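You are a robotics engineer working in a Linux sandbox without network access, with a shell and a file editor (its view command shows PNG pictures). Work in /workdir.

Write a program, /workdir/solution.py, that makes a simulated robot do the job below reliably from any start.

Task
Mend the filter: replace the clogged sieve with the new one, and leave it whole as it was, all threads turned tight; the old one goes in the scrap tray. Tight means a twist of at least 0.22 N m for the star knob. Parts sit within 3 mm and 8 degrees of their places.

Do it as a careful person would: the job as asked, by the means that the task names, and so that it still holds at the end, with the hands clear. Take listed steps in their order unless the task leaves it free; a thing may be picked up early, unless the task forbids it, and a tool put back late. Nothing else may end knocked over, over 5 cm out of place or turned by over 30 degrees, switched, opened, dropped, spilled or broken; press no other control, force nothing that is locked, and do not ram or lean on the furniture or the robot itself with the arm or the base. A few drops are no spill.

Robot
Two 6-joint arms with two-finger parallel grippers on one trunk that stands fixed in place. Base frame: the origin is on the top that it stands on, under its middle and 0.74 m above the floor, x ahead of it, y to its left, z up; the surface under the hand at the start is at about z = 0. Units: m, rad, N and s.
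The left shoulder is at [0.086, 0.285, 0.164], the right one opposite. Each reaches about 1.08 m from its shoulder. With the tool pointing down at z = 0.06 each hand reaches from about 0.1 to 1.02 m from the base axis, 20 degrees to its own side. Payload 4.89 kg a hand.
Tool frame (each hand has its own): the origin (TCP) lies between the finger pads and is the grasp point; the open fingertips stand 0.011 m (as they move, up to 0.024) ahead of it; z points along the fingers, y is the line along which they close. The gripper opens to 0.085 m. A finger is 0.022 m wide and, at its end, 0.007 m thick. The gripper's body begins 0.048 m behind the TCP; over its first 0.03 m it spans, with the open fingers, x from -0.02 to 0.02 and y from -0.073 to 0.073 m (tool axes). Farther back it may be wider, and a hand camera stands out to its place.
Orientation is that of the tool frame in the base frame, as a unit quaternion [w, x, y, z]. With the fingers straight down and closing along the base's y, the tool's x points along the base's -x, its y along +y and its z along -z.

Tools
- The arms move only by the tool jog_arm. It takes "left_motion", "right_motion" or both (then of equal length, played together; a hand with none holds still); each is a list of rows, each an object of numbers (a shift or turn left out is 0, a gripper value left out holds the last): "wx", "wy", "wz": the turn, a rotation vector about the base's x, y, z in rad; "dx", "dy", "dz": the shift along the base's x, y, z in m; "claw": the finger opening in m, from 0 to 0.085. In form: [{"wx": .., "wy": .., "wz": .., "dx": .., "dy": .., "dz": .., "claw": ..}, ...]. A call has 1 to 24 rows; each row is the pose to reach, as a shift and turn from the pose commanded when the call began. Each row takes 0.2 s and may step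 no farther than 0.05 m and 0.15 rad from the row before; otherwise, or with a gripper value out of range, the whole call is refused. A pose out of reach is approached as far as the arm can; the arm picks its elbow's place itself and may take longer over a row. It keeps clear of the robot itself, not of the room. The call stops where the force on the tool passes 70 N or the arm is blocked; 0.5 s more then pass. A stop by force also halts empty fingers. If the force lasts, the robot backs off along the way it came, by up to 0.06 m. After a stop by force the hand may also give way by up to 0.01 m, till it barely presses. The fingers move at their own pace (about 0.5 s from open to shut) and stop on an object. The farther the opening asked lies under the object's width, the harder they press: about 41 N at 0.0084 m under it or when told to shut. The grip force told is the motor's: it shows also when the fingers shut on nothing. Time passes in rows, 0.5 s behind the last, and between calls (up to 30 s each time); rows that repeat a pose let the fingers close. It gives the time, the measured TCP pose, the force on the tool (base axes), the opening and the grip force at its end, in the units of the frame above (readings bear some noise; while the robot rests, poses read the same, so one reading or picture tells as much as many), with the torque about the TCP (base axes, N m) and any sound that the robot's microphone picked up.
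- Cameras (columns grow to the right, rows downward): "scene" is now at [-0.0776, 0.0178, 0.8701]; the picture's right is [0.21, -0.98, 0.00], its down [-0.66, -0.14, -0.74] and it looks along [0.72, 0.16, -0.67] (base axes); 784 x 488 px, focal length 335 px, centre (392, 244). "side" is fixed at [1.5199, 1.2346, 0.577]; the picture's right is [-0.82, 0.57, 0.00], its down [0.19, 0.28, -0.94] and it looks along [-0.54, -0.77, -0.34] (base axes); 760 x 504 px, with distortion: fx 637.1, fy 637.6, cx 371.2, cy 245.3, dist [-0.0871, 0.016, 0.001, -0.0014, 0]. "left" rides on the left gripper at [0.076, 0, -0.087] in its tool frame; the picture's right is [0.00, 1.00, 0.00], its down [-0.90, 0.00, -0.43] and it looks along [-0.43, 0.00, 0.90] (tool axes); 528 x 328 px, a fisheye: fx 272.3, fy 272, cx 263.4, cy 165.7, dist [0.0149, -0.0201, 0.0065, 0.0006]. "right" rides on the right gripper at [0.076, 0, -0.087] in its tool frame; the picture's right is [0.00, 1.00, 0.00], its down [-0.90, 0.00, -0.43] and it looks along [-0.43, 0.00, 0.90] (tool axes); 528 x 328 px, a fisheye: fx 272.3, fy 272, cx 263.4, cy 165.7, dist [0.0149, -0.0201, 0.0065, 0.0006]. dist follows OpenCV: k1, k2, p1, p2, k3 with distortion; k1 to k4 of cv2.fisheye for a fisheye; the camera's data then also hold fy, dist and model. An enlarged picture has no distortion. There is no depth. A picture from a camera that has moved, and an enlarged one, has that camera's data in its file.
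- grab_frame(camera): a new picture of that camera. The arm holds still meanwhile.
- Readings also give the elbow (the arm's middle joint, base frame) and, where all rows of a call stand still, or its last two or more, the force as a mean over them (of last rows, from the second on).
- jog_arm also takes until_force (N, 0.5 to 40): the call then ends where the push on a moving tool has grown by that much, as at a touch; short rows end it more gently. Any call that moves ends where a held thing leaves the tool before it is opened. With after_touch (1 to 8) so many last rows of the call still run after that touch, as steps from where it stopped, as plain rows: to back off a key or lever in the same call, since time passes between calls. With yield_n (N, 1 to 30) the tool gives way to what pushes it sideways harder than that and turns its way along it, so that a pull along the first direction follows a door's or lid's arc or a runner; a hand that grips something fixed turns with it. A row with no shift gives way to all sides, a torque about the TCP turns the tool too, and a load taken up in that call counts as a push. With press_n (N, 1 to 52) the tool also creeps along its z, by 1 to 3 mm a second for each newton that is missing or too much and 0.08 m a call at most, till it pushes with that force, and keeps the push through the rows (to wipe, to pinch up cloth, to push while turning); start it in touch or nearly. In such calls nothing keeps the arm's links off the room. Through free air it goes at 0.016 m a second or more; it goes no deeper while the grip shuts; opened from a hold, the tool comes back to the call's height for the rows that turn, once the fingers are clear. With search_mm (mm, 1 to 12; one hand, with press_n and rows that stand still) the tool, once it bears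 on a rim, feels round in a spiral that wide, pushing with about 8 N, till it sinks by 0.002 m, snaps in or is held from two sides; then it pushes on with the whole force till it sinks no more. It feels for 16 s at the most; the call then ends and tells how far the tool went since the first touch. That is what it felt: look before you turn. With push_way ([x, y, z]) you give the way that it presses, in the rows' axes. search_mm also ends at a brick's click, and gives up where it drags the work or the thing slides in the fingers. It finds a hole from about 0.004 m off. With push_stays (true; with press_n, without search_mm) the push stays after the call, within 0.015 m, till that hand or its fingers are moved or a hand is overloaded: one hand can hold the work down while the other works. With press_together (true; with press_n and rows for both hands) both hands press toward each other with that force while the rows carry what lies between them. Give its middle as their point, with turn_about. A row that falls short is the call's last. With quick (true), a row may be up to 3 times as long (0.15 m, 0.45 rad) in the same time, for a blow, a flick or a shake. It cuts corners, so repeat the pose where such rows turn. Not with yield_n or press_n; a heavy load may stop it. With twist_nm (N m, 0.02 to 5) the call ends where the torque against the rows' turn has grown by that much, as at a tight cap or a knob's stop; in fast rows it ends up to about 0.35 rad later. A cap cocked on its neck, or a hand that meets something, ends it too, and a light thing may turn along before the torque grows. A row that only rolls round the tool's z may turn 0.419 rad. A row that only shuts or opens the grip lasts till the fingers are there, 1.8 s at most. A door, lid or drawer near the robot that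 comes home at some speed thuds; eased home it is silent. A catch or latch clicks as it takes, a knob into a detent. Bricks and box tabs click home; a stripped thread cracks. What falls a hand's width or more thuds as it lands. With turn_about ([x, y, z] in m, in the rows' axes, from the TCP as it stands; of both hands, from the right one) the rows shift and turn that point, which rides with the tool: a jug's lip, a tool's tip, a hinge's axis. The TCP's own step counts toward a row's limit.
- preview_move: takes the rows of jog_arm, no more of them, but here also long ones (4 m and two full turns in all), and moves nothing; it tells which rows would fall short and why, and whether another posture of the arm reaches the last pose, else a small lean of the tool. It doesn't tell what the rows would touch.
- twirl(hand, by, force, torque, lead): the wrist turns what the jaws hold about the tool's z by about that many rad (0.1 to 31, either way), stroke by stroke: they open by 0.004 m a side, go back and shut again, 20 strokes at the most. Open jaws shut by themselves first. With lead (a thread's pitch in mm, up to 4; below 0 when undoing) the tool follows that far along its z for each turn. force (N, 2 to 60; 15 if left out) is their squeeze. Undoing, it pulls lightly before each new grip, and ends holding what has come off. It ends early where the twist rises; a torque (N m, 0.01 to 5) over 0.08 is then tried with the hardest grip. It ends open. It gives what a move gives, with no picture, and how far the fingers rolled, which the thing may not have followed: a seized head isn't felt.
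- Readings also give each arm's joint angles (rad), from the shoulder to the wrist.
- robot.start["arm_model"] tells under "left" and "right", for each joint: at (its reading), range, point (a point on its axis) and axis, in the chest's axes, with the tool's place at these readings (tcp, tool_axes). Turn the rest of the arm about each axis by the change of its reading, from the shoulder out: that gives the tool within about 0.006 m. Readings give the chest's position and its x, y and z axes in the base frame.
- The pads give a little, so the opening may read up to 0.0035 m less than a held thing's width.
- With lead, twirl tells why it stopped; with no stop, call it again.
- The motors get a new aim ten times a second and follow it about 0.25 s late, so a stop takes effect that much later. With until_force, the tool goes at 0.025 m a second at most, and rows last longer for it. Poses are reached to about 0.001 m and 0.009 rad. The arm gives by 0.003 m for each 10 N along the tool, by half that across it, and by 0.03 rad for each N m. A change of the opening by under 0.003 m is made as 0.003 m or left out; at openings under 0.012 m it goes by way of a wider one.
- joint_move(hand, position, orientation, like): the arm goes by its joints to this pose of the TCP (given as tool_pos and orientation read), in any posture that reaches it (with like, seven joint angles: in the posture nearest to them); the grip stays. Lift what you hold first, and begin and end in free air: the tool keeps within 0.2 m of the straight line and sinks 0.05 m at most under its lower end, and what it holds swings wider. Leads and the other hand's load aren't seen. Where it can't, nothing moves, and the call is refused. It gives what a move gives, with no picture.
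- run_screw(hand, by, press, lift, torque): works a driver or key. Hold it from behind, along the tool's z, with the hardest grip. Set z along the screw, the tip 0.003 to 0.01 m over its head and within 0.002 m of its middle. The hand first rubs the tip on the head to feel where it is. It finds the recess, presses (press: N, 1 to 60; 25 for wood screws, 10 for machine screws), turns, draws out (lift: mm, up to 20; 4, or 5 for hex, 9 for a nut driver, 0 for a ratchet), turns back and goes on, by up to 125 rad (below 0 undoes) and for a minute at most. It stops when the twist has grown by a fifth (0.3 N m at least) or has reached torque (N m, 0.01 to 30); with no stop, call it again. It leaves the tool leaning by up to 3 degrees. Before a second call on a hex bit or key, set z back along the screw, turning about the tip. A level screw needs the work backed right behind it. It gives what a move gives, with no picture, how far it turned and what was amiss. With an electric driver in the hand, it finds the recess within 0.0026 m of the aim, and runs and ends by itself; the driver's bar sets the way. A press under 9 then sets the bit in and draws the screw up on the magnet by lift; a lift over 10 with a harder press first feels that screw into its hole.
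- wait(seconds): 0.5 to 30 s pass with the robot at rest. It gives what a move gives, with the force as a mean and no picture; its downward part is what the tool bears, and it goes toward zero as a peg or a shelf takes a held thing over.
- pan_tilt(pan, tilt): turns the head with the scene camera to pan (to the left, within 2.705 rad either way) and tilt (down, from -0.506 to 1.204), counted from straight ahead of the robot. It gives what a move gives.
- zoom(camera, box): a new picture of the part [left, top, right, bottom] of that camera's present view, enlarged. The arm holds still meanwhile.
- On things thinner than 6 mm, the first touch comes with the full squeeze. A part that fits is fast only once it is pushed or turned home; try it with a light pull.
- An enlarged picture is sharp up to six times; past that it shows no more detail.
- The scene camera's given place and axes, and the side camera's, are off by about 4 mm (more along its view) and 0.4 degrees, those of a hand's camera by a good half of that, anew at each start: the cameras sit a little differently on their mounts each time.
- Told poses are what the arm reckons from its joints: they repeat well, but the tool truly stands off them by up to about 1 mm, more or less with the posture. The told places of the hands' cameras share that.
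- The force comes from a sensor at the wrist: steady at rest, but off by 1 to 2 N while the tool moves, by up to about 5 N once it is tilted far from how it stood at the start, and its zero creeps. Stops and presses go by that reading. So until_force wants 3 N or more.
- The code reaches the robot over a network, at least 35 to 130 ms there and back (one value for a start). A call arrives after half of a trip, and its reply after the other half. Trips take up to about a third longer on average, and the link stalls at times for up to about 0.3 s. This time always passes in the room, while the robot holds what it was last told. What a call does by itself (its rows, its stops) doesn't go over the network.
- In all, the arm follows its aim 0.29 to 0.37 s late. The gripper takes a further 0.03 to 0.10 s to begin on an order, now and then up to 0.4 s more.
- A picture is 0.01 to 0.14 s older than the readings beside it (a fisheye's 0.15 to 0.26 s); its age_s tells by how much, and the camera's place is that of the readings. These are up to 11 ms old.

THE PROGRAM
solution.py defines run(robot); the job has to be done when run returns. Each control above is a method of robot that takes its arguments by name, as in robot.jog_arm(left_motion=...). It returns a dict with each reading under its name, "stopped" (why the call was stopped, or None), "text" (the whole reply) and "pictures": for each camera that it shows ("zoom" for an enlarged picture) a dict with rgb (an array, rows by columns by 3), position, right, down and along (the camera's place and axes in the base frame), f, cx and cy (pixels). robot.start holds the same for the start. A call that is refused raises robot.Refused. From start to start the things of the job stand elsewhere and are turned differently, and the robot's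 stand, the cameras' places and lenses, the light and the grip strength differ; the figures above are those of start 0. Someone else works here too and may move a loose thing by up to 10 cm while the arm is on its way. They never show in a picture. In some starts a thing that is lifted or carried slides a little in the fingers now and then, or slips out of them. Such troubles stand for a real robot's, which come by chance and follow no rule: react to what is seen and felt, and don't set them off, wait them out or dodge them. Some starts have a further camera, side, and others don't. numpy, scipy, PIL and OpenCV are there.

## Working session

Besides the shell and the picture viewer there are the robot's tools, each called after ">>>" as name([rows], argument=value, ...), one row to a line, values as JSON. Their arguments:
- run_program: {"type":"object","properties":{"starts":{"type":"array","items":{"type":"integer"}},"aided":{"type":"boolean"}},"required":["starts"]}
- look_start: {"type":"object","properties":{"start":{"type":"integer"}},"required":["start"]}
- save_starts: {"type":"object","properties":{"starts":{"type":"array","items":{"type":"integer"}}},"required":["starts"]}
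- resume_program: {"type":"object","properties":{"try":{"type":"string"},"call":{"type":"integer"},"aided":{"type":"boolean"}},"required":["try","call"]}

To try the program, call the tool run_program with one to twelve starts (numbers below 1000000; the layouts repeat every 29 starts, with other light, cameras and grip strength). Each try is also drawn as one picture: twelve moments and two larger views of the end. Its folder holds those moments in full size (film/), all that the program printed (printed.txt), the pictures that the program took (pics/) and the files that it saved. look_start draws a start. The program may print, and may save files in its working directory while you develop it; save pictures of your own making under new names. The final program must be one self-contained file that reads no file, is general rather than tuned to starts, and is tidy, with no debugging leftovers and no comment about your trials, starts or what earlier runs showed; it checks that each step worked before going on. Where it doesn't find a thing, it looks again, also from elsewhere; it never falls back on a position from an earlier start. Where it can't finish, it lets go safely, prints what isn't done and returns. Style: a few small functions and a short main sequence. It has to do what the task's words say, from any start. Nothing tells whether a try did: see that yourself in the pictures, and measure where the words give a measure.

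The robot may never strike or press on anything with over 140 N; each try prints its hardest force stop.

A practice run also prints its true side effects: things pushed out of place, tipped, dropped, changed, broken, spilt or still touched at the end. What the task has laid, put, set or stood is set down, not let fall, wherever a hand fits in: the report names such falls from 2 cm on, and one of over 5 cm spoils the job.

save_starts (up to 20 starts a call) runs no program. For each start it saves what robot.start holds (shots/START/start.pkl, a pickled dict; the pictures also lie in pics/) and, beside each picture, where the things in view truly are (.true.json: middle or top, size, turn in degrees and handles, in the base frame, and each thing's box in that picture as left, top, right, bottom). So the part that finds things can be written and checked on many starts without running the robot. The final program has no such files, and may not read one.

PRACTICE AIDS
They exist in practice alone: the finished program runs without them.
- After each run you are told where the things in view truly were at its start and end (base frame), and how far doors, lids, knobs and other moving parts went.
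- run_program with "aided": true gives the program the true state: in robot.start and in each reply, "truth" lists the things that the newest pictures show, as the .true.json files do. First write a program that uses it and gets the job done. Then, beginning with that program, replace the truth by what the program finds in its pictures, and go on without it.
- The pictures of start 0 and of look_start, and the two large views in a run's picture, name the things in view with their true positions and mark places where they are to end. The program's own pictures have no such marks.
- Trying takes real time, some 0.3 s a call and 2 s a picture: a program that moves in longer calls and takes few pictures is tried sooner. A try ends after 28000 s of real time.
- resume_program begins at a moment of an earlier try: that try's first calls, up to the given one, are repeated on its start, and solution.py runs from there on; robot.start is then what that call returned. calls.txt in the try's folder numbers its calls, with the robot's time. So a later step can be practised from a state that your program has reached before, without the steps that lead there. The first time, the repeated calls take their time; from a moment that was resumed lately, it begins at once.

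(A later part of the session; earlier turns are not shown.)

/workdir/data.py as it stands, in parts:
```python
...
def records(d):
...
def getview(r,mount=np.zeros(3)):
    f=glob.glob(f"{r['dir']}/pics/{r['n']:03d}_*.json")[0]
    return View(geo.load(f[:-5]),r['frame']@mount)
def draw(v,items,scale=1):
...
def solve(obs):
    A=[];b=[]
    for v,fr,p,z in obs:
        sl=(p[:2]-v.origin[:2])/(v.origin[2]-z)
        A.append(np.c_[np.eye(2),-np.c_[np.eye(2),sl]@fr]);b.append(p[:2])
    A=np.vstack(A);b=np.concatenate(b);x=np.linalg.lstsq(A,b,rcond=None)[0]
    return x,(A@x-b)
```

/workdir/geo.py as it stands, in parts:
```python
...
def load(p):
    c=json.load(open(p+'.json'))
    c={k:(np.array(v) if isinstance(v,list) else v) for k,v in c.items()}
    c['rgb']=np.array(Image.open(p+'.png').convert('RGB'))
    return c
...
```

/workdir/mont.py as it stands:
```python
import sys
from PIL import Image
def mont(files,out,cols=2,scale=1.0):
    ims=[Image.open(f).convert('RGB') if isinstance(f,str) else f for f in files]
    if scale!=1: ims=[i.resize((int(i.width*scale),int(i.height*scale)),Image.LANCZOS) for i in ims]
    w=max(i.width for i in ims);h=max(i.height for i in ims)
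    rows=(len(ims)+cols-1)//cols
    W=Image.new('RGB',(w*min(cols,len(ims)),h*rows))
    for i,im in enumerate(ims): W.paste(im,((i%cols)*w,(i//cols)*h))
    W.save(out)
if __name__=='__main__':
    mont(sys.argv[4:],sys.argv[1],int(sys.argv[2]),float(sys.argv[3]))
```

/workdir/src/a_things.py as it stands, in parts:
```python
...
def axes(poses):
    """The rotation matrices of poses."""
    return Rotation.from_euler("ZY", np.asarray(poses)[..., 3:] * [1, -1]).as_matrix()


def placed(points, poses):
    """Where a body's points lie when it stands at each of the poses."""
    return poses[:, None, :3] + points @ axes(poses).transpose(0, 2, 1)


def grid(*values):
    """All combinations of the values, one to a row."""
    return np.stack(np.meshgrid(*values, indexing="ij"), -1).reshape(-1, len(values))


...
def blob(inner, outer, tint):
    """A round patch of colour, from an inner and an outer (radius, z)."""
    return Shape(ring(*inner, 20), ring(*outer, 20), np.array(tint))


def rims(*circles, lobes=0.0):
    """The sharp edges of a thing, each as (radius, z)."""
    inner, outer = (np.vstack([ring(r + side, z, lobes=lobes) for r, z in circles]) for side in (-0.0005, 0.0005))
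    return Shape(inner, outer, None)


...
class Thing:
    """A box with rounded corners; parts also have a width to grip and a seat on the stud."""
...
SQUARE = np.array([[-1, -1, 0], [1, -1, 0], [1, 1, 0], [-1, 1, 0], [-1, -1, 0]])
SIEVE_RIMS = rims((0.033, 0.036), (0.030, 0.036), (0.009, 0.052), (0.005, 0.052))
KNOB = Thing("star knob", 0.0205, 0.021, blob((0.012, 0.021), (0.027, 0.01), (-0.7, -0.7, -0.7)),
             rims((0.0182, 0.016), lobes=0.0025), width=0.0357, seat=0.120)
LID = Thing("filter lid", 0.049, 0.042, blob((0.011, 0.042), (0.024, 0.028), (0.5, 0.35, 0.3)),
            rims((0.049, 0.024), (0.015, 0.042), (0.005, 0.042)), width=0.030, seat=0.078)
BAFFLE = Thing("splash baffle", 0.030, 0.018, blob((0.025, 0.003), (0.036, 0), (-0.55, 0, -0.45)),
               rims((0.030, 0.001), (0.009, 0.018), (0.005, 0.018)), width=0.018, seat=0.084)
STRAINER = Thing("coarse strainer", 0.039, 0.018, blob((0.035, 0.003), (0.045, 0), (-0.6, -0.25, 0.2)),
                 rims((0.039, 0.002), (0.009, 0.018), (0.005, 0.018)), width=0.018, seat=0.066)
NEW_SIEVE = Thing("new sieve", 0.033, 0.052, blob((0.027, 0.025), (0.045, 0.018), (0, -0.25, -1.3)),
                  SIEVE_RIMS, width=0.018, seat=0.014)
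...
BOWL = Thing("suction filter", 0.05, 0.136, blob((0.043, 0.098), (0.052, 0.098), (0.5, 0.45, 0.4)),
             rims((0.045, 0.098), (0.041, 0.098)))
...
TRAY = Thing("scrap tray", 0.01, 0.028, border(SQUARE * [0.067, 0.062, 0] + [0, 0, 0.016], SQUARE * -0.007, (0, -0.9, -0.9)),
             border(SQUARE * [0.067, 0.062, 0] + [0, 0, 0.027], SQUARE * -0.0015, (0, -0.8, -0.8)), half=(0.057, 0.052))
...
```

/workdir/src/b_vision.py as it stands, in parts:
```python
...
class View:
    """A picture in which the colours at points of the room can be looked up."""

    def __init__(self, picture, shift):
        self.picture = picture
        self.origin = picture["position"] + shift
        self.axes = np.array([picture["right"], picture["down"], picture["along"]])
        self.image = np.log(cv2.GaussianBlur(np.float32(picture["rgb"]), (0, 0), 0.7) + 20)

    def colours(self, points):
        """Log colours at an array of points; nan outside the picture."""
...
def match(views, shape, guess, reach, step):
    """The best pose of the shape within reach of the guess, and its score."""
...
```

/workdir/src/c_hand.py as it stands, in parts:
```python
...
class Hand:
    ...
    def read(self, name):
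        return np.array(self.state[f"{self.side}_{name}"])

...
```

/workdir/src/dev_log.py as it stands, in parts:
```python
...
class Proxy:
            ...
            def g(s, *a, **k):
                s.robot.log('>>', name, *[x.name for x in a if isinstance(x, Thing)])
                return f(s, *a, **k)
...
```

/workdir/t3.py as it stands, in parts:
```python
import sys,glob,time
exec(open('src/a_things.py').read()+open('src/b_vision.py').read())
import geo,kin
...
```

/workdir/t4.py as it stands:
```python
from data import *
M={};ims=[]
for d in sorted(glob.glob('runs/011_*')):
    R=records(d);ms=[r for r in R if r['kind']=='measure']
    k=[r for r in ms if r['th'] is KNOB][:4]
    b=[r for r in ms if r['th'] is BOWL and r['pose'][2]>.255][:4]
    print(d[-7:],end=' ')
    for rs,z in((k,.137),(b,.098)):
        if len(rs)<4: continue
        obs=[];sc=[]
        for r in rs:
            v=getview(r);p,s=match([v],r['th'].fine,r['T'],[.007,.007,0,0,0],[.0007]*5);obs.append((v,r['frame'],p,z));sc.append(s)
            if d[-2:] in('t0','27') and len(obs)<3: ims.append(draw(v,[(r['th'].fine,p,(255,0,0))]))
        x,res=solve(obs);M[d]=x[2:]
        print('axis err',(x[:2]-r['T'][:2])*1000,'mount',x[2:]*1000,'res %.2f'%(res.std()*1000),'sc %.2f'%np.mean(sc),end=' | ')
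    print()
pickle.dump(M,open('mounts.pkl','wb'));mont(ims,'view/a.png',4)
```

View /workdir/view/a.png

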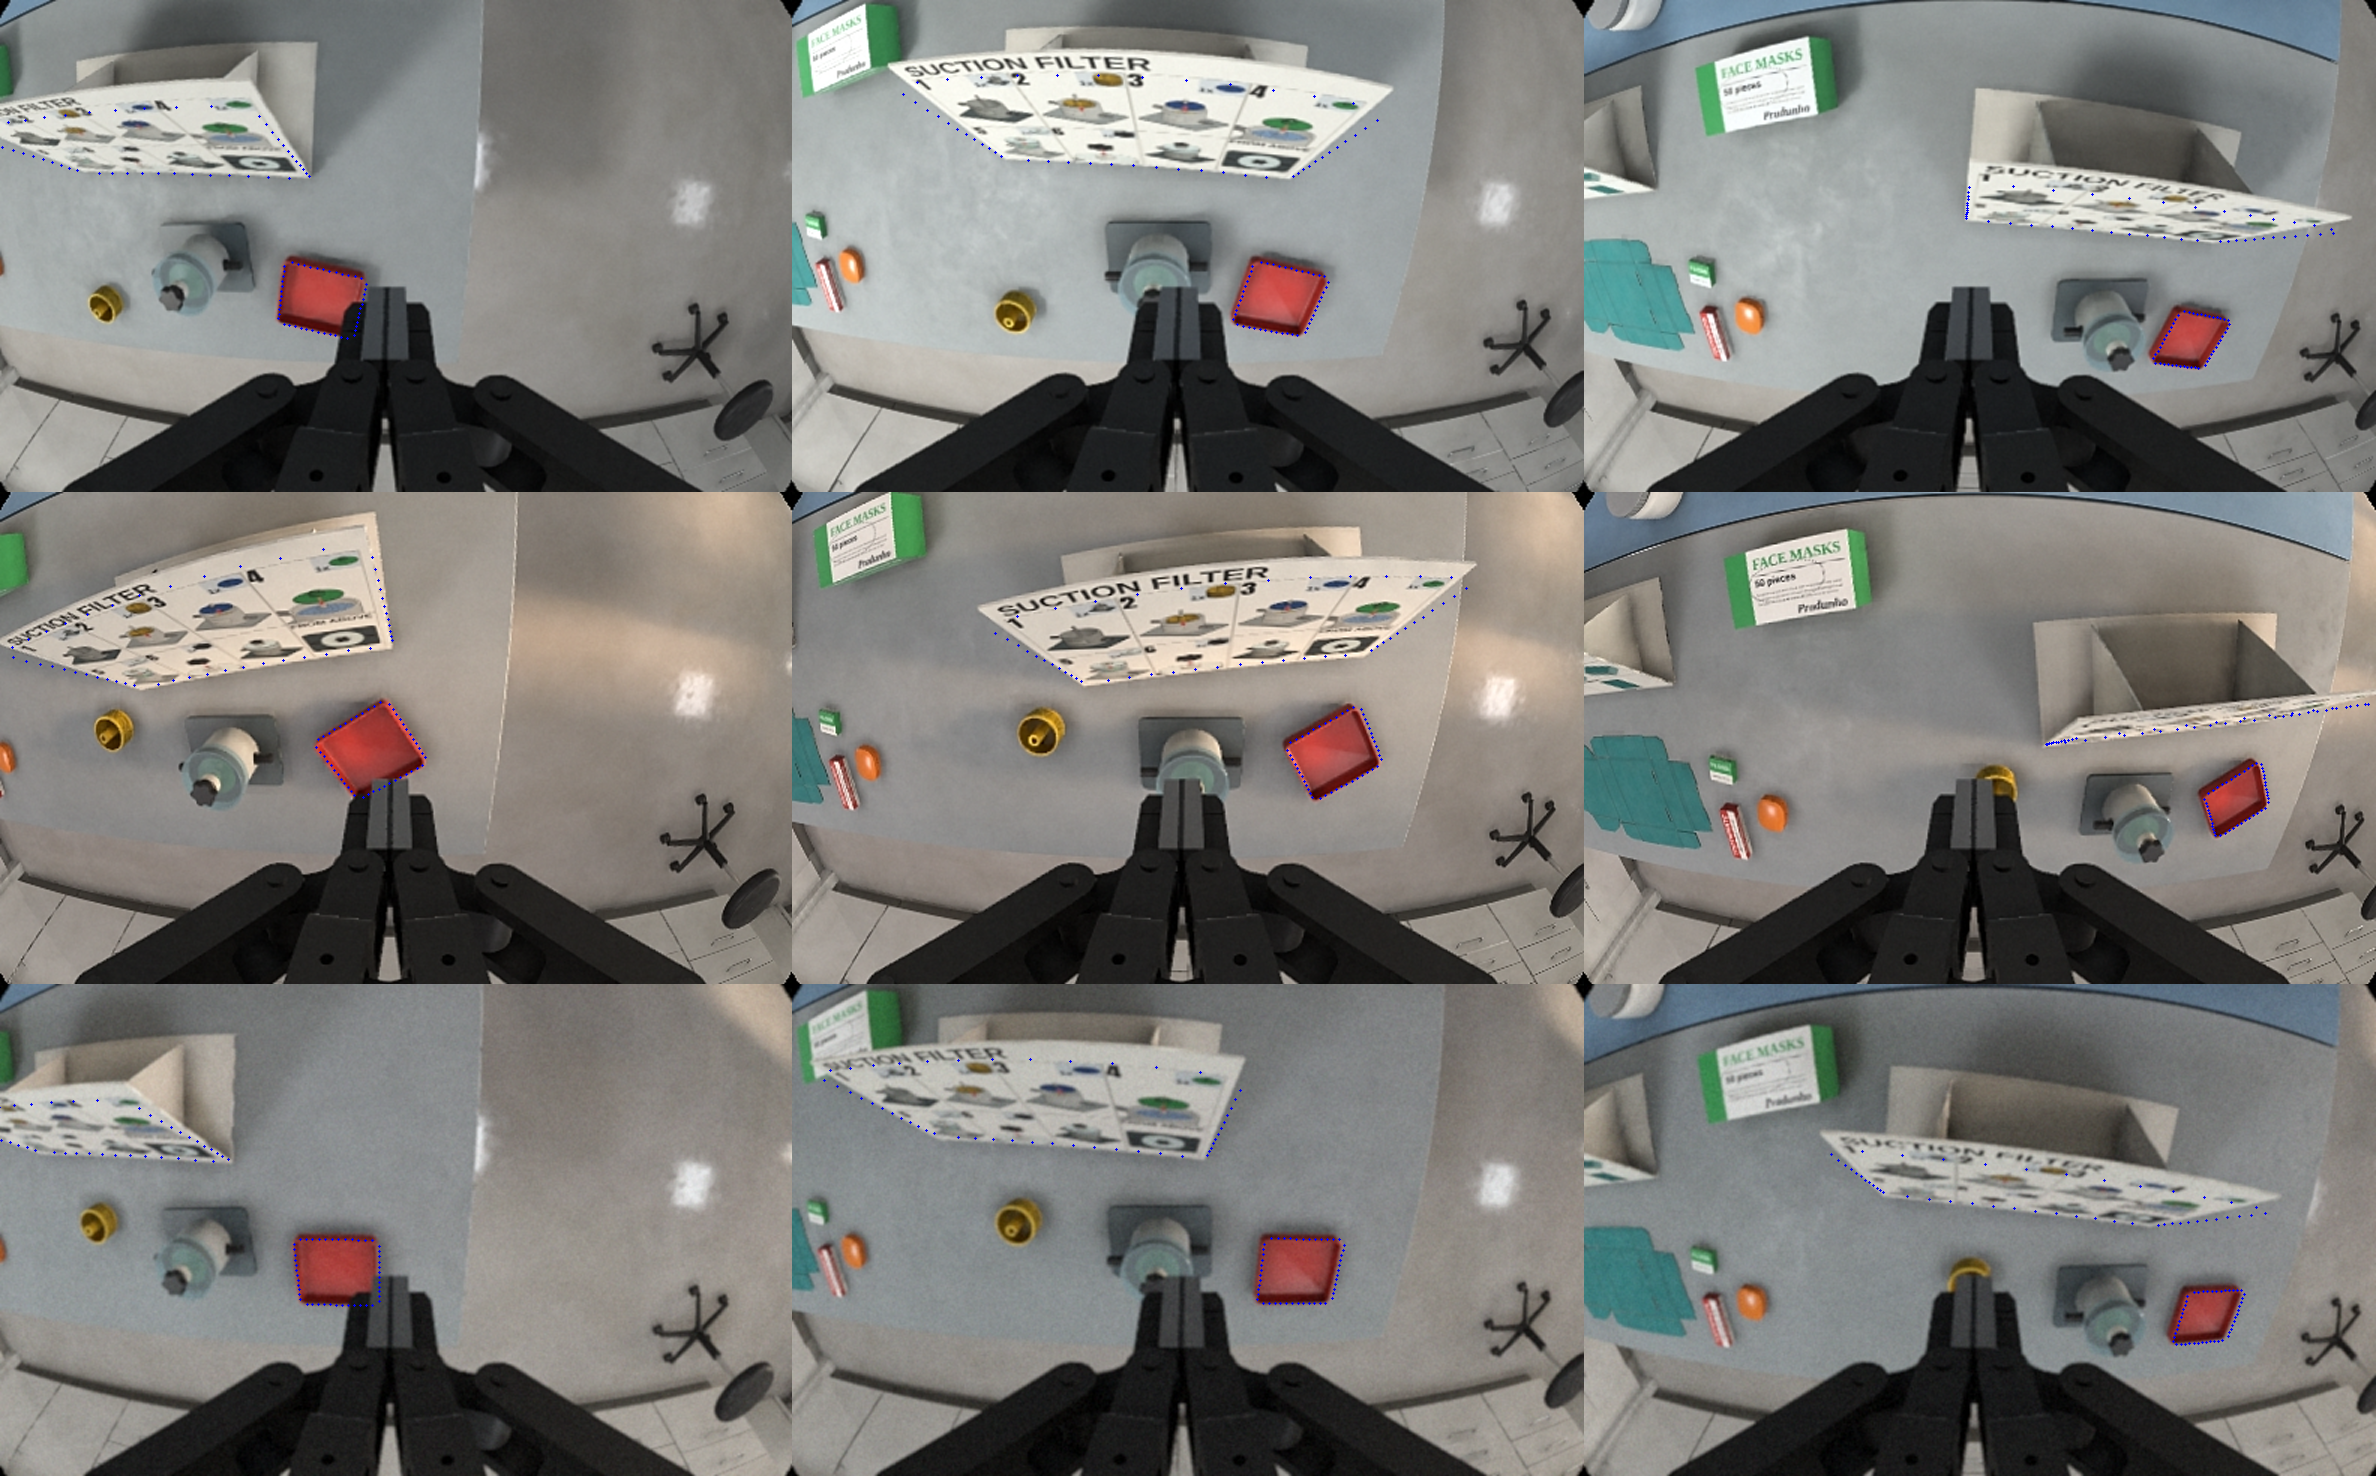

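```bash
cd /workdir && ls runs/011_start0/pics/*.png | xargs -n1 basename | tr '\n' ' '; python3 -c "
import pickle;print([r['n'] for r in pickle.load(open('runs/011_start0/recs.pkl','rb')) if r['kind']=='view'])"; head -20 runs/011_start0/calls.txt | tr '\n' ';'
```

```text
000_left.png 000_right.png 000_scene.png 000_side.png 010_left.png 013_left.png 017_left.png 021_zoom.png 024_zoom.png 029_zoom.png 033_zoom.png 036_zoom.png 047_zoom.png 058_zoom.png 082_zoom.png 099_zoom.png 118_zoom.png 135_zoom.png 139_zoom.png 143_zoom.png 146_zoom.png 149_zoom.png 163_zoom.png 174_zoom.png 185_zoom.png 199_zoom.png 210_zoom.png 223_zoom.png 235_zoom.png 246_zoom.png 256_zoom.png 272_zoom.png 285_zoom.png 298_zoom.png 311_zoom.png 322_zoom.png 333_zoom.png [8, 11, 14, 17, 20, 24, 27, 30, 39, 48, 69, 85, 102, 118, 121, 125, 128, 131, 144, 154, 165, 178, 188, 201, 212, 222, 232, 247, 260, 271, 283, 293, 304]
1 1.6 s jog_arm;2 3.2 s jog_arm;3 4.5 s jog_arm;4 6.1 s jog_arm;5 9.1 s jog_arm;6 10.7 s jog_arm;7 11.7 s jog_arm;8 11.8 s grab_frame;9 14.0 s jog_arm;10 15.0 s jog_arm;11 15.1 s grab_frame;12 17.5 s jog_arm;13 18.5 s jog_arm;14 18.6 s grab_frame;15 23.0 s jog_arm;16 24.2 s jog_arm;17 24.3 s zoom;18 25.5 s jog_arm;19 26.5 s jog_arm;20 26.6 s zoom;
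```

```bash
cd /workdir && python3 - <<'E'
s=open('data.py').read()
s=s.replace("    out=[]\n","    out=[]\n    for v,f in zip(V.values(),[f for f in sorted(glob.glob(d+'/pics/*.json')) if '/000_' not in f]): v['file']=f\n")
s=s.replace('''f=glob.glob(f"{r['dir']}/pics/{r['n']:03d}_*.json")[0]''',"f=r['file']")
open('data.py','w').write(s)
E
python3 t4.py && python3 mont.py view/b.png 1 0.8 view/a.png
```

```text
_start0 axis err [ 2.49 -0.41] mount [ 0.38  1.61 -1.07] res 0.20 sc 0.72 | axis err [ 0.48 -0.43] mount [-0.96  2.58 26.37] res 1.06 sc 0.51 | 
_start1 axis err [-1.27  1.76] mount [ 3.15 -1.11 -8.57] res 0.14 sc 0.79 | axis err [-3.    2.15] mount [ 2.82 -1.04  8.56] res 0.52 sc 0.52 | 
start10 axis err [-0.48  1.64] mount [-0.5  -2.22 -0.8 ] res 0.24 sc 0.69 | axis err [-3.18  2.78] mount [-1.34 -2.58 19.84] res 0.60 sc 0.54 | 
start15 axis err [ 0.72 -2.71] mount [-1.27 -1.11 -0.59] res 0.19 sc 0.71 | axis err [-1.34 -2.46] mount [-1.31 -0.83 15.28] res 0.97 sc 0.52 | 
_start2 axis err [2.2  1.18] mount [-1.82  1.41 -1.24] res 0.09 sc 0.70 | 
start20 axis err [1.68 0.99] mount [ 3.05  3.37 -6.66] res 0.15 sc 0.79 | axis err [-1.32  0.58] mount [ 2.92  3.66 10.18] res 0.15 sc 0.56 | 
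start27 axis err [ 1.17 -0.6 ] mount [-3.19  1.74  3.9 ] res 0.05 sc 0.66 | axis err [ 0.86 -1.28] mount [-3.31  1.97 29.12] res 1.34 sc 0.51 | 
start33 axis err [-1.2  1. ] mount [-2.94 -3.29  1.78] res 0.32 sc 0.69 | 
start46 axis err [ 0.94 -2.15] mount [-1.02  0.19 -2.45] res 0.12 sc 0.72 | axis err [-1.41 -0.71] mount [-1.28  0.04 17.62] res 0.25 sc 0.52 | 
start55 axis err [1.47 2.27] mount [ 0.38  0.45 -4.32] res 0.08 sc 0.71 | axis err [-1.57  1.27] mount [-0.16  0.18 18.03] res 0.70 sc 0.55 | 
start57 axis err [-1.23 -2.23] mount [ 0.56 -3.03  0.63] res 0.13 sc 0.69 | axis err [-3.88 -1.41] mount [-1.11 -2.92 22.71] res 0.38 sc 0.53 | 
_start7 axis err [ 2.12 -1.42] mount [-0.34  0.94 -0.16] res 0.20 sc 0.72 | axis err [ 0.02 -1.6 ] mount [-1.66  0.68 21.28] res 0.58 sc 0.51 | 
```

```bash
cd /workdir && cat > t5.py <<'E'
from data import *
for d in ('runs/011_start0','runs/011_start15'):
    R=records(d);ms=[r for r in R if r['kind']=='measure' and r['th'] is KNOB]
    for r in ms[:9]:
        v=getview(r);p,s=match([v],r['th'].fine,r['T'],[.007,.007,0,0,0],[.0007]*5)
        print('yaw %5.2f'%r['pose'][3],'cam in tool',(v.origin-r['pose'][:3])@r['frame']*1000,'axes',Rotation.from_matrix(r['frame'].T@v.axes.T).as_euler('zyx',degrees=True),'err base',(p-r['T'])[:2]*1000,'f',v.picture['f'],v.picture['cx'],v.picture['cy'])
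E
python3 t5.py
```

```text
yaw  1.57 cam in tool [-75.64  -2.57  87.49] axes [ -90.1    25.42 -179.98] err base [ 4.11 -0.44] f 416.5 262.4 330.9
yaw  1.57 cam in tool [-75.54  -2.51  87.47] axes [ -90.08   25.51 -180.  ] err base [ 4.11 -0.7 ] f 416.5 262.4 330.9
yaw -1.57 cam in tool [-75.78   2.31  87.82] axes [ -89.92   25.49 -179.92] err base [0.87 0.17] f 416.5 262.4 330.9
yaw -1.57 cam in tool [-75.74   2.11  87.58] axes [ -90.07   25.6  -179.97] err base [ 0.87 -0.7 ] f 416.5 262.4 330.9
yaw -1.75 cam in tool [-76.     2.16  87.75] axes [ -90.01   25.48 -179.93] err base [0.88 0.17] f 416.5 262.4 330.9
yaw  1.05 cam in tool [-74.41  -2.17  87.5 ] axes [-90.01  25.59 179.95] err base [ 3.5  -0.79] f 416.5 262.4 330.9
yaw  1.05 cam in tool [-74.61  -2.18  87.86] axes [-89.99  25.55 179.98] err base [ 3.94 -0.87] f 416.5 262.4 330.9
yaw  1.05 cam in tool [-74.58  -1.84  87.76] axes [-89.95  25.48 179.93] err base [ 3.41 -1.31] f 416.5 262.4 330.9
yaw -2.09 cam in tool [-76.96   1.9   87.55] axes [ -90.06   25.48 -179.94] err base [1.57 0.7 ] f 416.5 262.4 330.9
yaw  1.57 cam in tool [-77.88  -0.68  87.91] axes [-90.05  25.52 179.96] err base [-0.35 -1.14] f 416.5 262.4 330.9
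yaw  1.57 cam in tool [-77.8   -1.07  87.6 ] axes [ -90.12   25.49 -179.89] err base [-0.44 -1.49] f 416.5 262.4 330.9
yaw -1.57 cam in tool [-73.54   0.92  87.69] axes [ -90.02   25.53 -179.99] err base [ 1.75 -3.76] f 416.5 262.4 330.9
yaw -1.57 cam in tool [-73.83   1.11  87.51] axes [-90.03  25.52 179.98] err base [ 1.93 -4.46] f 416.5 262.4 330.9
yaw -1.74 cam in tool [-73.92   1.41  87.51] axes [-90.02  25.56 180.  ] err base [ 1.66 -3.76] f 416.5 262.4 330.9
yaw  1.04 cam in tool [-77.13  -1.89  87.63] axes [ -90.15   25.47 -179.96] err base [ 0.44 -0.79] f 416.5 262.4 330.9
yaw  1.05 cam in tool [-77.02  -2.    87.41] axes [ -90.06   25.44 -179.92] err base [ 0.09 -0.52] f 416.5 262.4 330.9
yaw  1.74 cam in tool [-77.9   -0.78  87.82] axes [ -90.05   25.42 -179.91] err base [-0.26 -0.96] f 416.5 262.4 330.9
yaw -2.10 cam in tool [-74.38   1.98  87.65] axes [ -90.05   25.45 -179.99] err base [ 1.31 -4.02] f 416.5 262.4 330.9
```

```bash
cd /workdir && sed -i 's/def __init__(self, picture, shift):/def __init__(self, picture, origin):/; s/        self.picture = picture$/        self.picture, self.origin = picture, origin/; /self.origin = picture\["position"\] + shift/d' src/b_vision.py && python3 - <<'E'
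s=open('data.py').read()
s=s.replace("return View(geo.load(f[:-5]),r['frame']@mount)","return View(geo.load(f[:-5]),r['pose'][:3]+r['frame']@(mount+[-.076,0,.087]))")
open('data.py','w').write(s)
E
python3 t4.py | cut -c1-80; cat > t6.py <<'E'
from data import *
M=pickle.load(open('mounts.pkl','rb'))
ALL=[r for d in sorted(glob.glob('runs/011_*')) for r in records(d)]
ims=[]
for th in (BOWL,LID,BAFFLE,STRAINER,NEW_SIEVE):
    rs=[r for r in ALL if r['th'] is th and r['side']=='left' and (th is not LID or r['T'][2]<.01 or r['kind']=='held')]
    R=np.arange(.002,.054,.0002);Z=np.arange(-.005,.06,.0005)+(.08 if th is BOWL else 0);acc=0
    a=np.linspace(0,2*np.pi,48,endpoint=False);G=grid(Z,R)
    for r in rs[:30]:
        k=[q for q in ALL if q['dir']==r['dir'] and q['th'] is KNOB and q['kind']=='measure'][:4]
        if ('k',r['dir']) not in M:
            obs=[]
            for q in k:
                v=getview(q);obs.append((v,q['frame'],match([v],KNOB.fine,q['T'],[.007,.007,0,0,0],[.0007]*5)[0],.137))
            M['k',r['dir']]=solve(obs)[0][2:]
        v=getview(r,M['k',r['dir']])
        P=lambda e:np.stack([(G[:,1:]+e)*np.cos(a),(G[:,1:]+e)*np.sin(a),G[:,:1]+0*a],-1).reshape(-1,480,3)+r['T'][:3]
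        d=np.nan_to_num(np.linalg.norm(v.colours(P(-.0004))-v.colours(P(.0004)),axis=-1));acc=acc+(d/(d+.15)).reshape(len(Z),len(R),-1).mean(-1)
    acc/=len(rs[:30])
    from scipy.ndimage import maximum_filter
    pk=np.argwhere((acc==maximum_filter(acc,(15,7)))&(acc>.25))
    print(th.name,len(rs),[(round(R[j]*1000,1).item(),round(Z[i]*1000,1).item(),round(acc[i,j],2).item()) for i,j in pk])
    ims.append(Image.fromarray(cv2.resize(np.uint8(np.clip(acc[::-1]*400,0,255)),None,fx=2,fy=3)))
mont(ims,'view/a.png',3)
E
python3 t6.py
```

```text
_start0 axis err [ 0.11 -0.48] mount [ 0.63  1.42 -0.3 ] res 0.22 sc 0.70 | axis
_start1 axis err [0.59 1.21] mount [ 3.65 -1.13 -8.72] res 0.15 sc 0.79 | axis e
start10 axis err [-0.26  0.09] mount [-0.39 -2.33  0.61] res 0.13 sc 0.69 | axis
start15 axis err [-0.22 -0.66] mount [-0.99 -1.05 -0.27] res 0.27 sc 0.70 | axis
_start2 axis err [0.08 0.88] mount [-1.51  1.44  0.28] res 0.19 sc 0.69 | 
start20 axis err [ 0.   -0.51] mount [ 3.17  3.46 -5.12] res 0.19 sc 0.78 | axis
start27 axis err [-0.45 -0.18] mount [-3.06  1.7   4.38] res 0.05 sc 0.66 | axis
start33 axis err [ 0.02 -0.02] mount [-2.17 -3.18  0.42] res 0.25 sc 0.68 | 
start46 axis err [-0.2  -0.04] mount [-0.76  0.11 -0.92] res 0.05 sc 0.70 | axis
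start55 axis err [0.2  0.43] mount [ 0.61  0.5  -3.39] res 0.08 sc 0.71 | axis e
start57 axis err [-0.09 -0.97] mount [ 0.84 -3.05  2.18] res 0.08 sc 0.68 | axis
_start7 axis err [ 0.02 -0.24] mount [0.03 0.95 0.74] res 0.25 sc 0.71 | axis er
suction filter 100 [(9.0, 75.0, 0.5), (25.2, 75.0, 0.3700000047683716), (21.6, 75.5, 0.33000001311302185), (31.6, 75.5, 0.5099999904632568), (37.2, 75.5, 0.47999998927116394), (16.6, 81.0, 0.28999999165534973), (24.6, 81.5, 0.3700000047683716), (45.6, 81.5, 0.6399999856948853), (40.8, 82.5, 0.6200000047683716), (20.8, 84.5, 0.33000001311302185), (22.4, 93.5, 0.36000001430511475), (28.0, 97.5, 0.46000000834465027), (21.8, 101.0, 0.36000001430511475), (14.6, 102.5, 0.33000001311302185), (17.6, 103.0, 0.3199999928474426), (35.8, 104.5, 0.5600000023841858), (12.8, 108.0, 0.33000001311302185), (25.6, 111.0, 0.4399999976158142), (28.8, 113.0, 0.49000000953674316), (4.6, 115.0, 0.6499999761581421), (10.2, 115.0, 0.36000001430511475), (15.6, 117.5, 0.33000001311302185), (37.0, 117.5, 0.49000000953674316), (28.2, 121.5, 0.5), (10.0, 122.0, 0.36000001430511475), (35.8, 122.0, 0.49000000953674316), (23.8, 123.5, 0.44999998807907104), (4.4, 127.5, 0.6600000262260437), (10.6, 133.0, 0.36000001430511475), (25.8, 133.0, 0.49000000953674316), (21.2, 136.5, 0.4399999976158142), (14.8, 139.5, 0.3400000035762787), (27.2, 139.5, 0.5), (31.4, 139.5, 0.5)]
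filter lid 12 [(3.0, -5.0, 0.25999999046325684), (48.0, -5.0, 0.3199999928474426), (45.8, 7.0, 0.3799999952316284), (5.4, 8.0, 0.3199999928474426), (51.2, 13.0, 0.30000001192092896), (49.0, 25.0, 0.33000001311302185), (15.6, 31.0, 0.49000000953674316), (4.6, 39.5, 0.6600000262260437), (15.0, 39.5, 0.5699999928474426)]
splash baffle 13 [(4.6, -2.5, 0.6299999952316284), (30.2, -0.0, 0.5), (4.4, 7.5, 0.6200000047683716), (11.4, 8.5, 0.36000001430511475), (9.2, 9.5, 0.49000000953674316), (4.6, 15.0, 0.699999988079071), (8.8, 15.0, 0.5), (11.8, 20.0, 0.3700000047683716), (8.2, 23.5, 0.4099999964237213), (25.0, 30.0, 0.30000001192092896), (9.6, 33.0, 0.3700000047683716), (5.6, 38.0, 0.3499999940395355), (8.8, 41.0, 0.3700000047683716), (9.8, 41.0, 0.36000001430511475)]
coarse strainer 18 [(4.6, -2.5, 0.6000000238418579), (17.6, 0.5, 0.4000000059604645), (22.4, 0.5, 0.3499999940395355), (33.8, 0.5, 0.36000001430511475), (39.0, 0.5, 0.5600000023841858), (25.8, 1.5, 0.36000001430511475), (30.4, 2.0, 0.3499999940395355), (4.6, 2.5, 0.5899999737739563), (14.2, 2.5, 0.36000001430511475), (25.0, 8.0, 0.3700000047683716), (9.2, 9.0, 0.5099999904632568), (29.6, 9.5, 0.3199999928474426), (8.8, 15.0, 0.5199999809265137), (4.4, 16.0, 0.6899999976158142), (22.6, 17.0, 0.36000001430511475), (29.8, 18.0, 0.3100000023841858), (12.0, 21.5, 0.41999998688697815), (18.0, 21.5, 0.3700000047683716), (28.8, 24.5, 0.3199999928474426), (3.8, 26.0, 0.5699999928474426), (13.8, 26.0, 0.38999998569488525), (11.8, 28.0, 0.41999998688697815), (24.4, 28.5, 0.3400000035762787), (32.2, 29.5, 0.30000001192092896), (7.6, 32.0, 0.4300000071525574), (9.8, 32.5, 0.4300000071525574), (6.2, 33.5, 0.44999998807907104), (20.4, 34.5, 0.30000001192092896), (2.2, 37.0, 0.5199999809265137), (12.4, 37.0, 0.38999998569488525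), (30.8, 38.5, 0.30000001192092896), (35.2, 38.5, 0.25999999046325684), (10.0, 40.0, 0.41999998688697815), (8.8, 42.5, 0.4099999964237213), (29.0, 46.0, 0.30000001192092896), (27.4, 54.5, 0.30000001192092896)]
new sieve 19 [(14.0, -5.0, 0.3400000035762787), (30.8, -5.0, 0.4699999988079071), (36.8, -5.0, 0.4099999964237213), (26.6, -1.5, 0.30000001192092896), (8.6, 1.0, 0.44999998807907104), (17.2, 1.5, 0.27000001072883606), (33.4, 4.5, 0.5), (19.0, 7.5, 0.27000001072883606), (19.8, 8.5, 0.2800000011920929), (19.4, 17.0, 0.25999999046325684), (3.4, 21.0, 0.550000011920929), (31.0, 23.5, 0.5600000023841858), (20.6, 31.0, 0.25999999046325684), (33.4, 33.0, 0.6000000238418579), (9.6, 34.0, 0.5799999833106995), (29.8, 34.5, 0.6399999856948853), (17.8, 39.0, 0.30000001192092896), (22.8, 48.5, 0.3499999940395355), (4.6, 49.0, 0.699999988079071), (9.2, 49.0, 0.6499999761581421), (18.2, 50.0, 0.33000001311302185), (28.0, 59.5, 0.4699999988079071)]
```

```bash
cd /workdir && cat > t7.py <<'E'
from data import *
M=pickle.load(open('mounts.pkl','rb'))
ims=[];acc=0;n=0
for d in sorted(glob.glob('runs/011_*')):
    R=records(d);k=[q for q in R if q['th'] is KNOB and q['kind']=='measure'];obs=[]
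    for q in k[:4]:
        v=getview(q);obs.append((v,q['frame'],match([v],KNOB.fine,q['T'],[.007,.007,0,0,0],[.0007]*5)[0],.137))
    m=solve(obs)[0][2:]+[0,0,.003]
    for q in (k[0],k[3-1]):
        v=getview(q,m);p=match([v],rims((0.0178, 0.021), lobes=0.0025),q['T'],[.003,.003,0,.1,0],[.0007,.0007,1,.03,1])[0]
        G=grid(np.arange(.012,.024,.0001),np.radians(np.arange(0,360,1.)))
        P=placed(np.c_[G[:,0]*np.cos(G[:,1]),G[:,0]*np.sin(G[:,1]),np.full(len(G),.021)],p[None])[0].reshape(-1,360,3)
        acc=acc+np.nan_to_num(v.colours(P)).mean(-1);n+=1
A=(acc/n).reshape(-1,6,60).mean(1);g=np.gradient(A,axis=0);r=12+g.argmax(0)*.1
print(r[::3]);print(np.fft.rfft(r)[:4].real/30)
R=records('runs/011_start15')+records('runs/011_start46')
sel=[r for r in R if r['kind']=='held'][:10]+[r for r in records('runs/011_start46') if r['side']=='right'][:1]+[r for r in R if r['th'] is TRAY][:1]
mont([Image.fromarray(getview(r).picture['rgb']) for r in sel],'view/a.png',4,.9)
E
python3 t7.py
```

```text
[19.8 19.6 19.3 18.7 18.1 17.3 16.6 16.  15.4 15.1 14.9 15.1 15.4 15.9 16.6 17.3 18.2 18.7 19.3 19.6]
[34.69  2.39  0.01  0.01]
```

View /workdir/view/a.png

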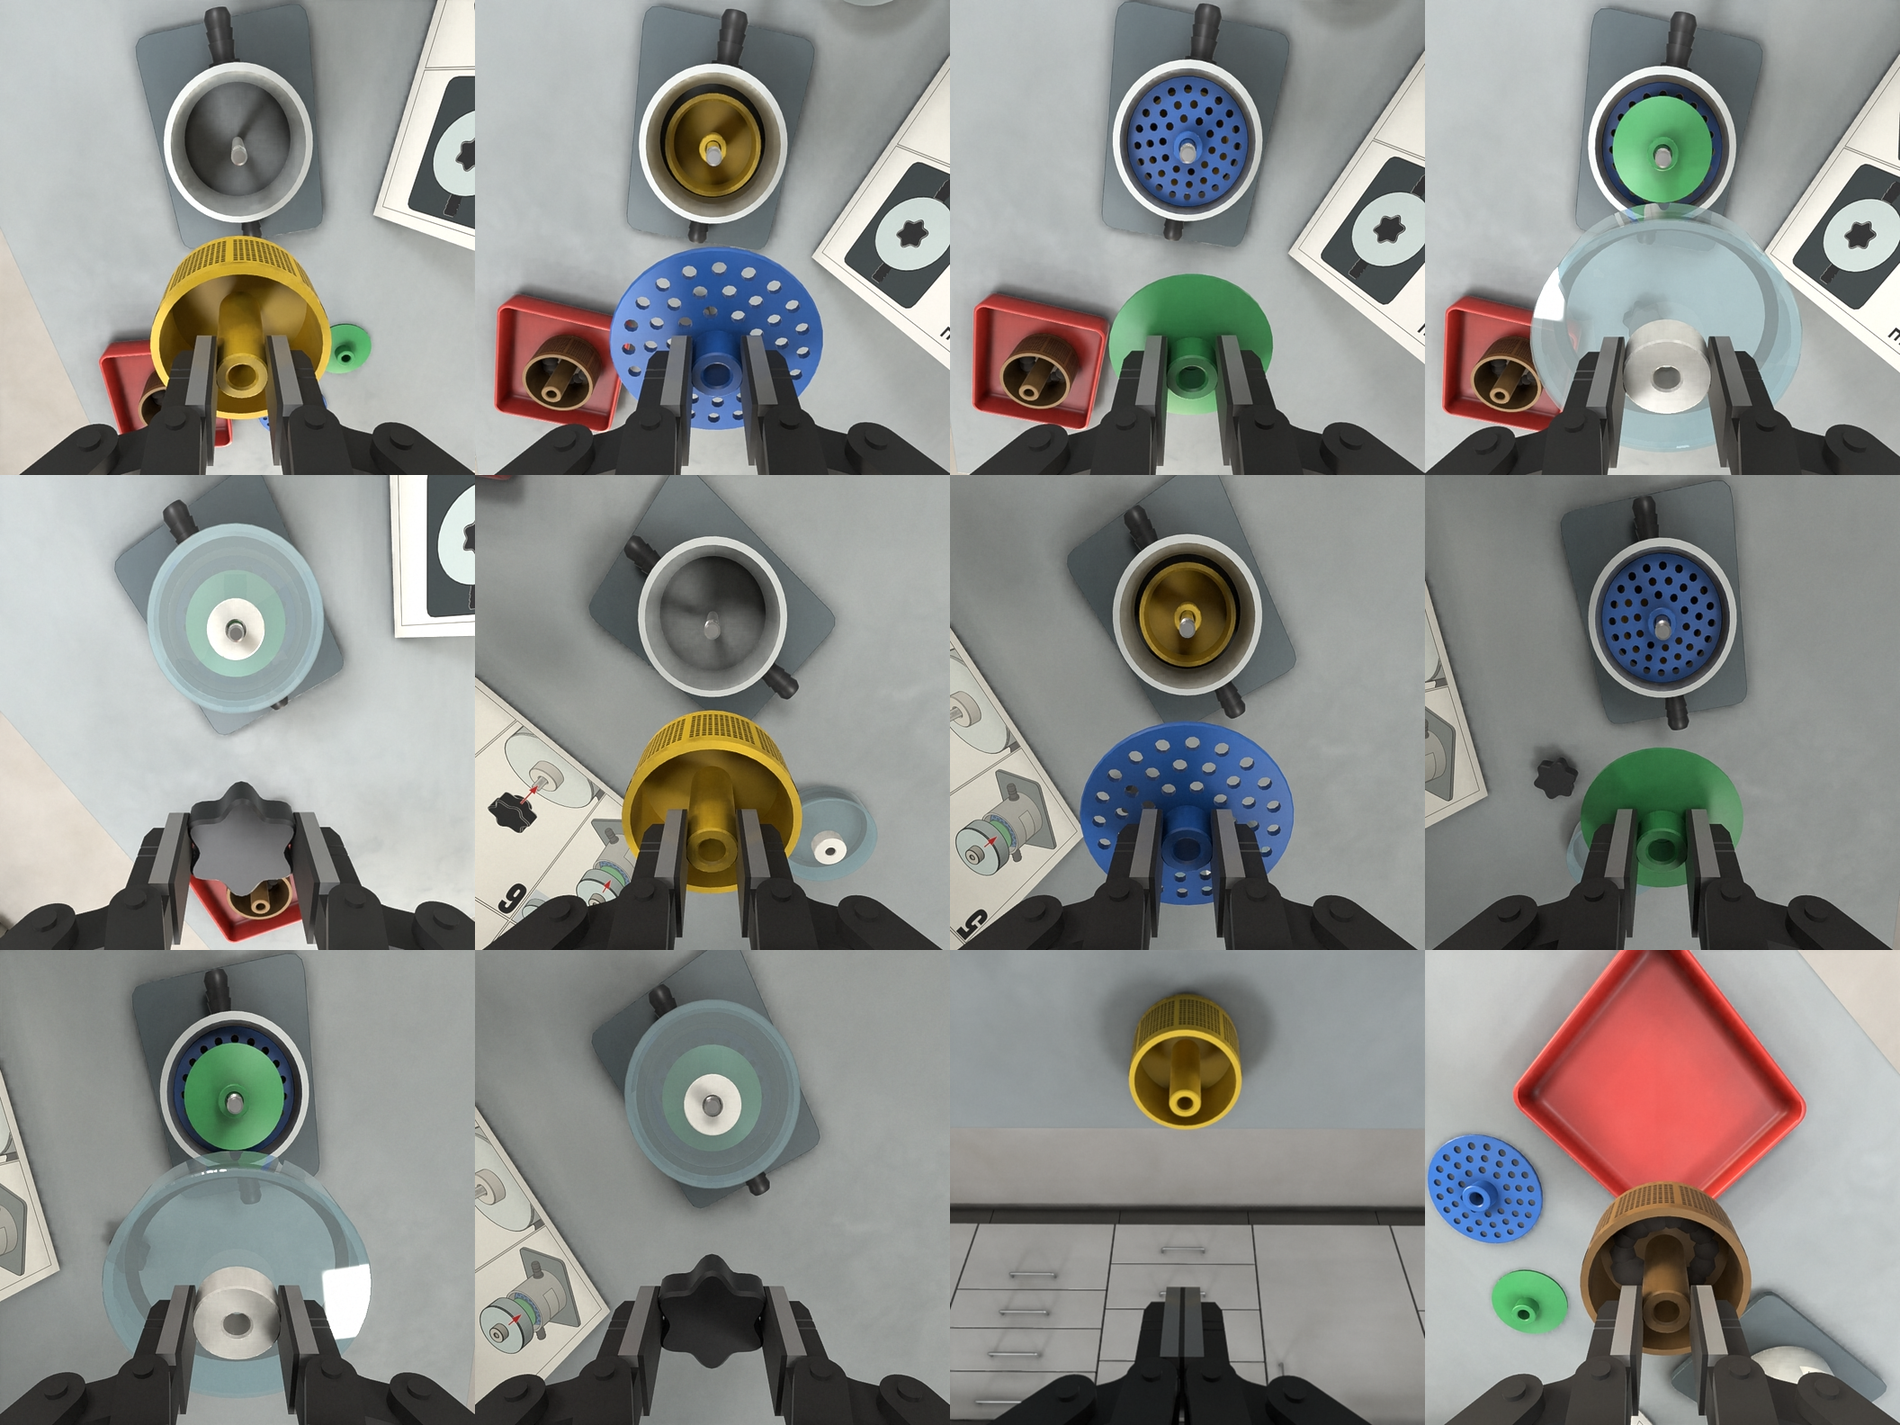

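```bash
cd /workdir && python3 - <<'E'
s=open('src/a_things.py').read()
i=s.index('SIEVE_RIMS =');j=s.index('BASE = ')
s=s[:i]+'''HOLE = 0.0046
SIEVE_RIMS = rims((0.0332, 0.036), (0.0298, 0.0365), (0.0091, 0.052), (HOLE, 0.052))
KNOB = Thing("star knob", 0.0205, 0.021, blob((0.012, 0.021), (0.027, 0.012), (-0.6, -0.65, -0.65)),
             rims((0.0175, 0.020), lobes=0.0024), width=0.0357, seat=0.120)
LID = Thing("filter lid", 0.049, 0.042, blob((0.011, 0.042), (0.023, 0.03), (0.45, 0.3, 0.3)),
            rims((0.049, 0.028), (0.015, 0.042), (HOLE, 0.042)), width=0.030, seat=0.078)
BAFFLE = Thing("splash baffle", 0.030, 0.018, blob((0.025, 0.003), (0.036, 0), (-0.5, 0, -0.4)),
               rims((0.0302, 0.0025), (0.009, 0.018), (HOLE, 0.018)), width=0.018, seat=0.084)
STRAINER = Thing("coarse strainer", 0.039, 0.018, blob((0.036, 0.003), (0.045, 0), (-0.6, -0.3, 0.1)),
                 rims((0.039, 0.003), (0.009, 0.018), (HOLE, 0.018)), width=0.018, seat=0.066)
NEW_SIEVE = Thing("new sieve", 0.033, 0.052, blob((0.027, 0.025), (0.044, 0.018), (-0.1, -0.3, -1.2)),
                  SIEVE_RIMS, width=0.018, seat=0.014)
OLD_SIEVE = Thing("clogged sieve", 0.033, 0.052, blob((0.027, 0.025), (0.044, 0.018), (-0.7, -0.9, -1.2)),
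                  SIEVE_RIMS, width=0.018, seat=0.014)
BOWL = Thing("suction filter", 0.05, 0.136, blob((0.043, 0.085), (0.05, 0.085), (0.5, 0.45, 0.4)),
             rims((0.0453, 0.085), (0.0409, 0.085)))
'''+s[j:]
open('src/a_things.py','w').write(s)
E
cat > t8.py <<'E'
from data import *
import collections
def measure(v,th,g,dz=0):
    turn={KNOB:.53,TRAY:1.6}.get(th,0)
    p,s=match([v],th.rough,g,[.04,.04,0,turn*(th is TRAY),0],[.003,.003,1,.15,1])
    q,t=match([v],th.fine,p,[.006,.006,dz,turn if th is KNOB else .06*(th is TRAY),0],[.0008,.0008,.002,.1 if th is KNOB else .03,1])
    return q,s,t,p
S=collections.defaultdict(list);M={}
for d in sorted(glob.glob('runs/011_*')):
    R=records(d);ms=[r for r in R if r['kind']=='measure'];m=np.zeros(3);ms_=[]
    for rs,z in(([r for r in ms if r['th'] is KNOB][:4],.12),([r for r in ms if r['th'] is BOWL and r['pose'][2]>.255][:4],0)):
        if len(rs)<4: continue
        rs=rs[0:4:2];P=np.array([measure(getview(r,m),r['th'],r['T'],.008)[0][:3] for r in rs]);mid=P.mean(0);mid[2]=z
        m=m+np.mean([(mid-p)@r['frame'] for p,r in zip(P,rs)],0);ms_.append(m*1000)
    M[d]=m;print(d[-7:],*ms_)
    for r in R:
        v=getview(r,m*(r['side']=='left'));th=r['th']
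        if r['kind']=='measure':
            q,s,t,p=measure(v,th,r['T']+[.011,-.007,0,0,0]);e=(q-r['T']);e[3]=(e[3]+np.pi/6)%(np.pi/3)-np.pi/6
            inn=np.nanmedian(v.colours(placed(th.rough.inner,r['T'][None]))-v.colours(placed(th.rough.outer,r['T'][None])),axis=(0,1))
            S[th.name,r['side'],r['T'][2]>.05].append([*e[:2]*1000,e[3]*57,np.linalg.norm((p-r['T'])[:2])*1000,s,t,*inn])
        else:
            g=np.array([*(r['pose'][:3]-[0,0,th.height+.014]),r['pose'][3]+np.pi/2,0])
            q,t=match([v],th.fine,g,[.004,.004,.01,0,0],[.0008,.0008,.001,1,1])
            e=(q-r['T'])[:3]@r['frame']*1000;S['held',th.name].append([*e,t])
for k,v in S.items(): v=np.array(v);print(k,len(v),'\n  mean',v.mean(0),'\n  min ',v.min(0),'\n  max ',v.max(0))
pickle.dump(M,open('mounts.pkl','wb'))
E
python3 t8.py
```

```text
_start0 [0.79 1.45 2.25] [0.92 1.57 3.  ]
_start1 [ 3.64 -0.95 -4.63] [ 3.62 -1.02 -3.63]
start10 [-0.21 -2.36  2.75] [ 0.03 -2.25  2.12]
start15 [-0.87 -0.92  2.5 ] [-0.87 -0.83  3.  ]
_start2 [-1.37  1.4   3.5 ]
start20 [ 3.14  3.52 -1.63] [ 3.67  3.78 -0.88]
start27 [-2.67  1.57  4.63] [-2.35  1.54  4.63]
start33 [-2.15 -3.09  3.62]
start46 [-0.7   0.04  2.37] [-0.75  0.07  3.5 ]
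start55 [0.51 0.41 1.75] [0.8  0.16 1.13]
start57 [ 1.   -3.08  3.88] [ 1.15 -2.86  3.76]
_start7 [0.33 0.97 1.75] [0.41 1.03 2.5 ]
('star knob', 'left', np.True_) 94 
  mean [ 0.04  0.12  0.14  3.15  0.95  0.81 -0.47 -0.57 -0.57] 
  min  [-0.85 -1.33 -0.71  1.18  0.72  0.64 -0.71 -0.8  -0.81] 
  max  [ 1.42  1.95  1.42  4.25  0.99  0.89 -0.27 -0.39 -0.39]
('filter lid', 'left', np.True_) 64 
  mean [-14.54   9.15   0.    27.08   0.62   0.31  -0.32  -0.5   -0.44] 
  min  [-31.85 -35.4    0.     1.33   0.47   0.16  -0.76  -0.92  -0.87] 
  max  [24.9  36.8   0.   36.02  0.99  0.72  0.64  0.44  0.48]
('suction filter', 'left', np.False_) 100 
  mean [0.11 0.04 0.   2.29 0.88 0.82 0.7  0.66 0.63] 
  min  [-0.58 -1.05  0.    0.18  0.75  0.71  0.5   0.48  0.45] 
  max  [1.53 1.93 0.   4.07 0.92 0.89 0.8  0.75 0.72]
('scrap tray', 'left', np.False_) 10 
  mean [-2.28 -4.13 -0.26  5.91  0.7   0.43 -0.11 -1.1  -1.18] 
  min  [-4.25 -6.53 -1.28  3.28  0.63  0.37 -0.16 -1.2  -1.29] 
  max  [ 0.2  -1.33  0.85  7.38  0.74  0.5  -0.03 -0.98 -1.05]
('new sieve', 'left', np.False_) 10 
  mean [-0.04 -0.21  0.    4.54  0.91  0.84 -0.3  -0.54 -1.37] 
  min  [-1.   -1.45  0.    3.73  0.87  0.82 -0.38 -0.63 -1.44] 
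  max  [ 0.88  1.07  0.    5.5   0.93  0.86 -0.23 -0.48 -1.22]
('held', 'new sieve') 9 
  mean [0.44 0.18 1.04 0.74] 
  min  [-0.75 -0.82  0.37  0.71] 
  max  [1.14 1.67 1.68 0.77]
('coarse strainer', 'left', np.False_) 9 
  mean [-0.01  0.04  0.    2.53  0.97  0.72 -0.59 -0.25  0.15] 
  min  [-0.77 -1.05  0.    1.03  0.94  0.69 -0.64 -0.3   0.12] 
  max  [ 0.75  1.3   0.    3.4   0.99  0.75 -0.55 -0.23  0.18]
('held', 'coarse strainer') 9 
  mean [0.04 0.34 1.21 0.72] 
  min  [-0.91 -0.31  0.6   0.69] 
  max  [0.8  1.26 1.9  0.74]
('splash baffle', 'left', np.False_) 7 
  mean [ 0.11  0.25  0.    2.21  0.88  0.67 -0.47  0.03 -0.35] 
  min  [-0.4  -0.83  0.    1.26  0.81  0.65 -0.52 -0.   -0.38] 
  max  [ 1.12  1.1   0.    2.98  0.91  0.69 -0.44  0.04 -0.32]
('held', 'splash baffle') 6 
  mean [0.4  0.22 0.59 0.71] 
  min  [-0.46 -0.14  0.    0.68] 
  max  [1.12 0.79 1.18 0.74]
('filter lid', 'left', np.False_) 6 
  mean [-0.15  0.17  0.    3.15  0.97  0.68  0.49  0.38  0.35] 
  min  [-0.8  -0.13  0.    1.75  0.94  0.65  0.4   0.32  0.29] 
  max  [0.45 0.53 0.   4.37 0.99 0.71 0.56 0.45 0.39]
('held', 'filter lid') 6 
  mean [0.36 0.18 0.96 0.64] 
  min  [-0.62 -0.72 -0.12  0.6 ] 
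  max  [1.84 1.64 1.62 0.67]
('star knob', 'left', np.False_) 6 
  mean [-0.11  0.05  0.12  2.23  0.99  0.75 -0.59 -0.61 -0.6 ] 
  min  [-0.67 -0.2   0.    1.82  0.97  0.7  -0.64 -0.67 -0.66] 
  max  [ 0.3   0.38  0.71  3.01  0.99  0.79 -0.54 -0.56 -0.54]
('held', 'star knob') 5 
  mean [0.05 2.83 4.53 0.52] 
  min  [-1.85  2.04 -2.68  0.47] 
  max  [1.8  3.84 8.69 0.6 ]
('new sieve', 'right', np.False_) 8 
  mean [ 2.62 -0.44  0.    9.73  0.8   0.61 -0.15 -0.38 -1.24] 
  min  [-0.85 -3.32  0.    6.27  0.77  0.46 -0.33 -0.57 -1.55] 
  max  [ 4.43  4.25  0.   12.29  0.81  0.84  0.12 -0.07 -1.01]
```

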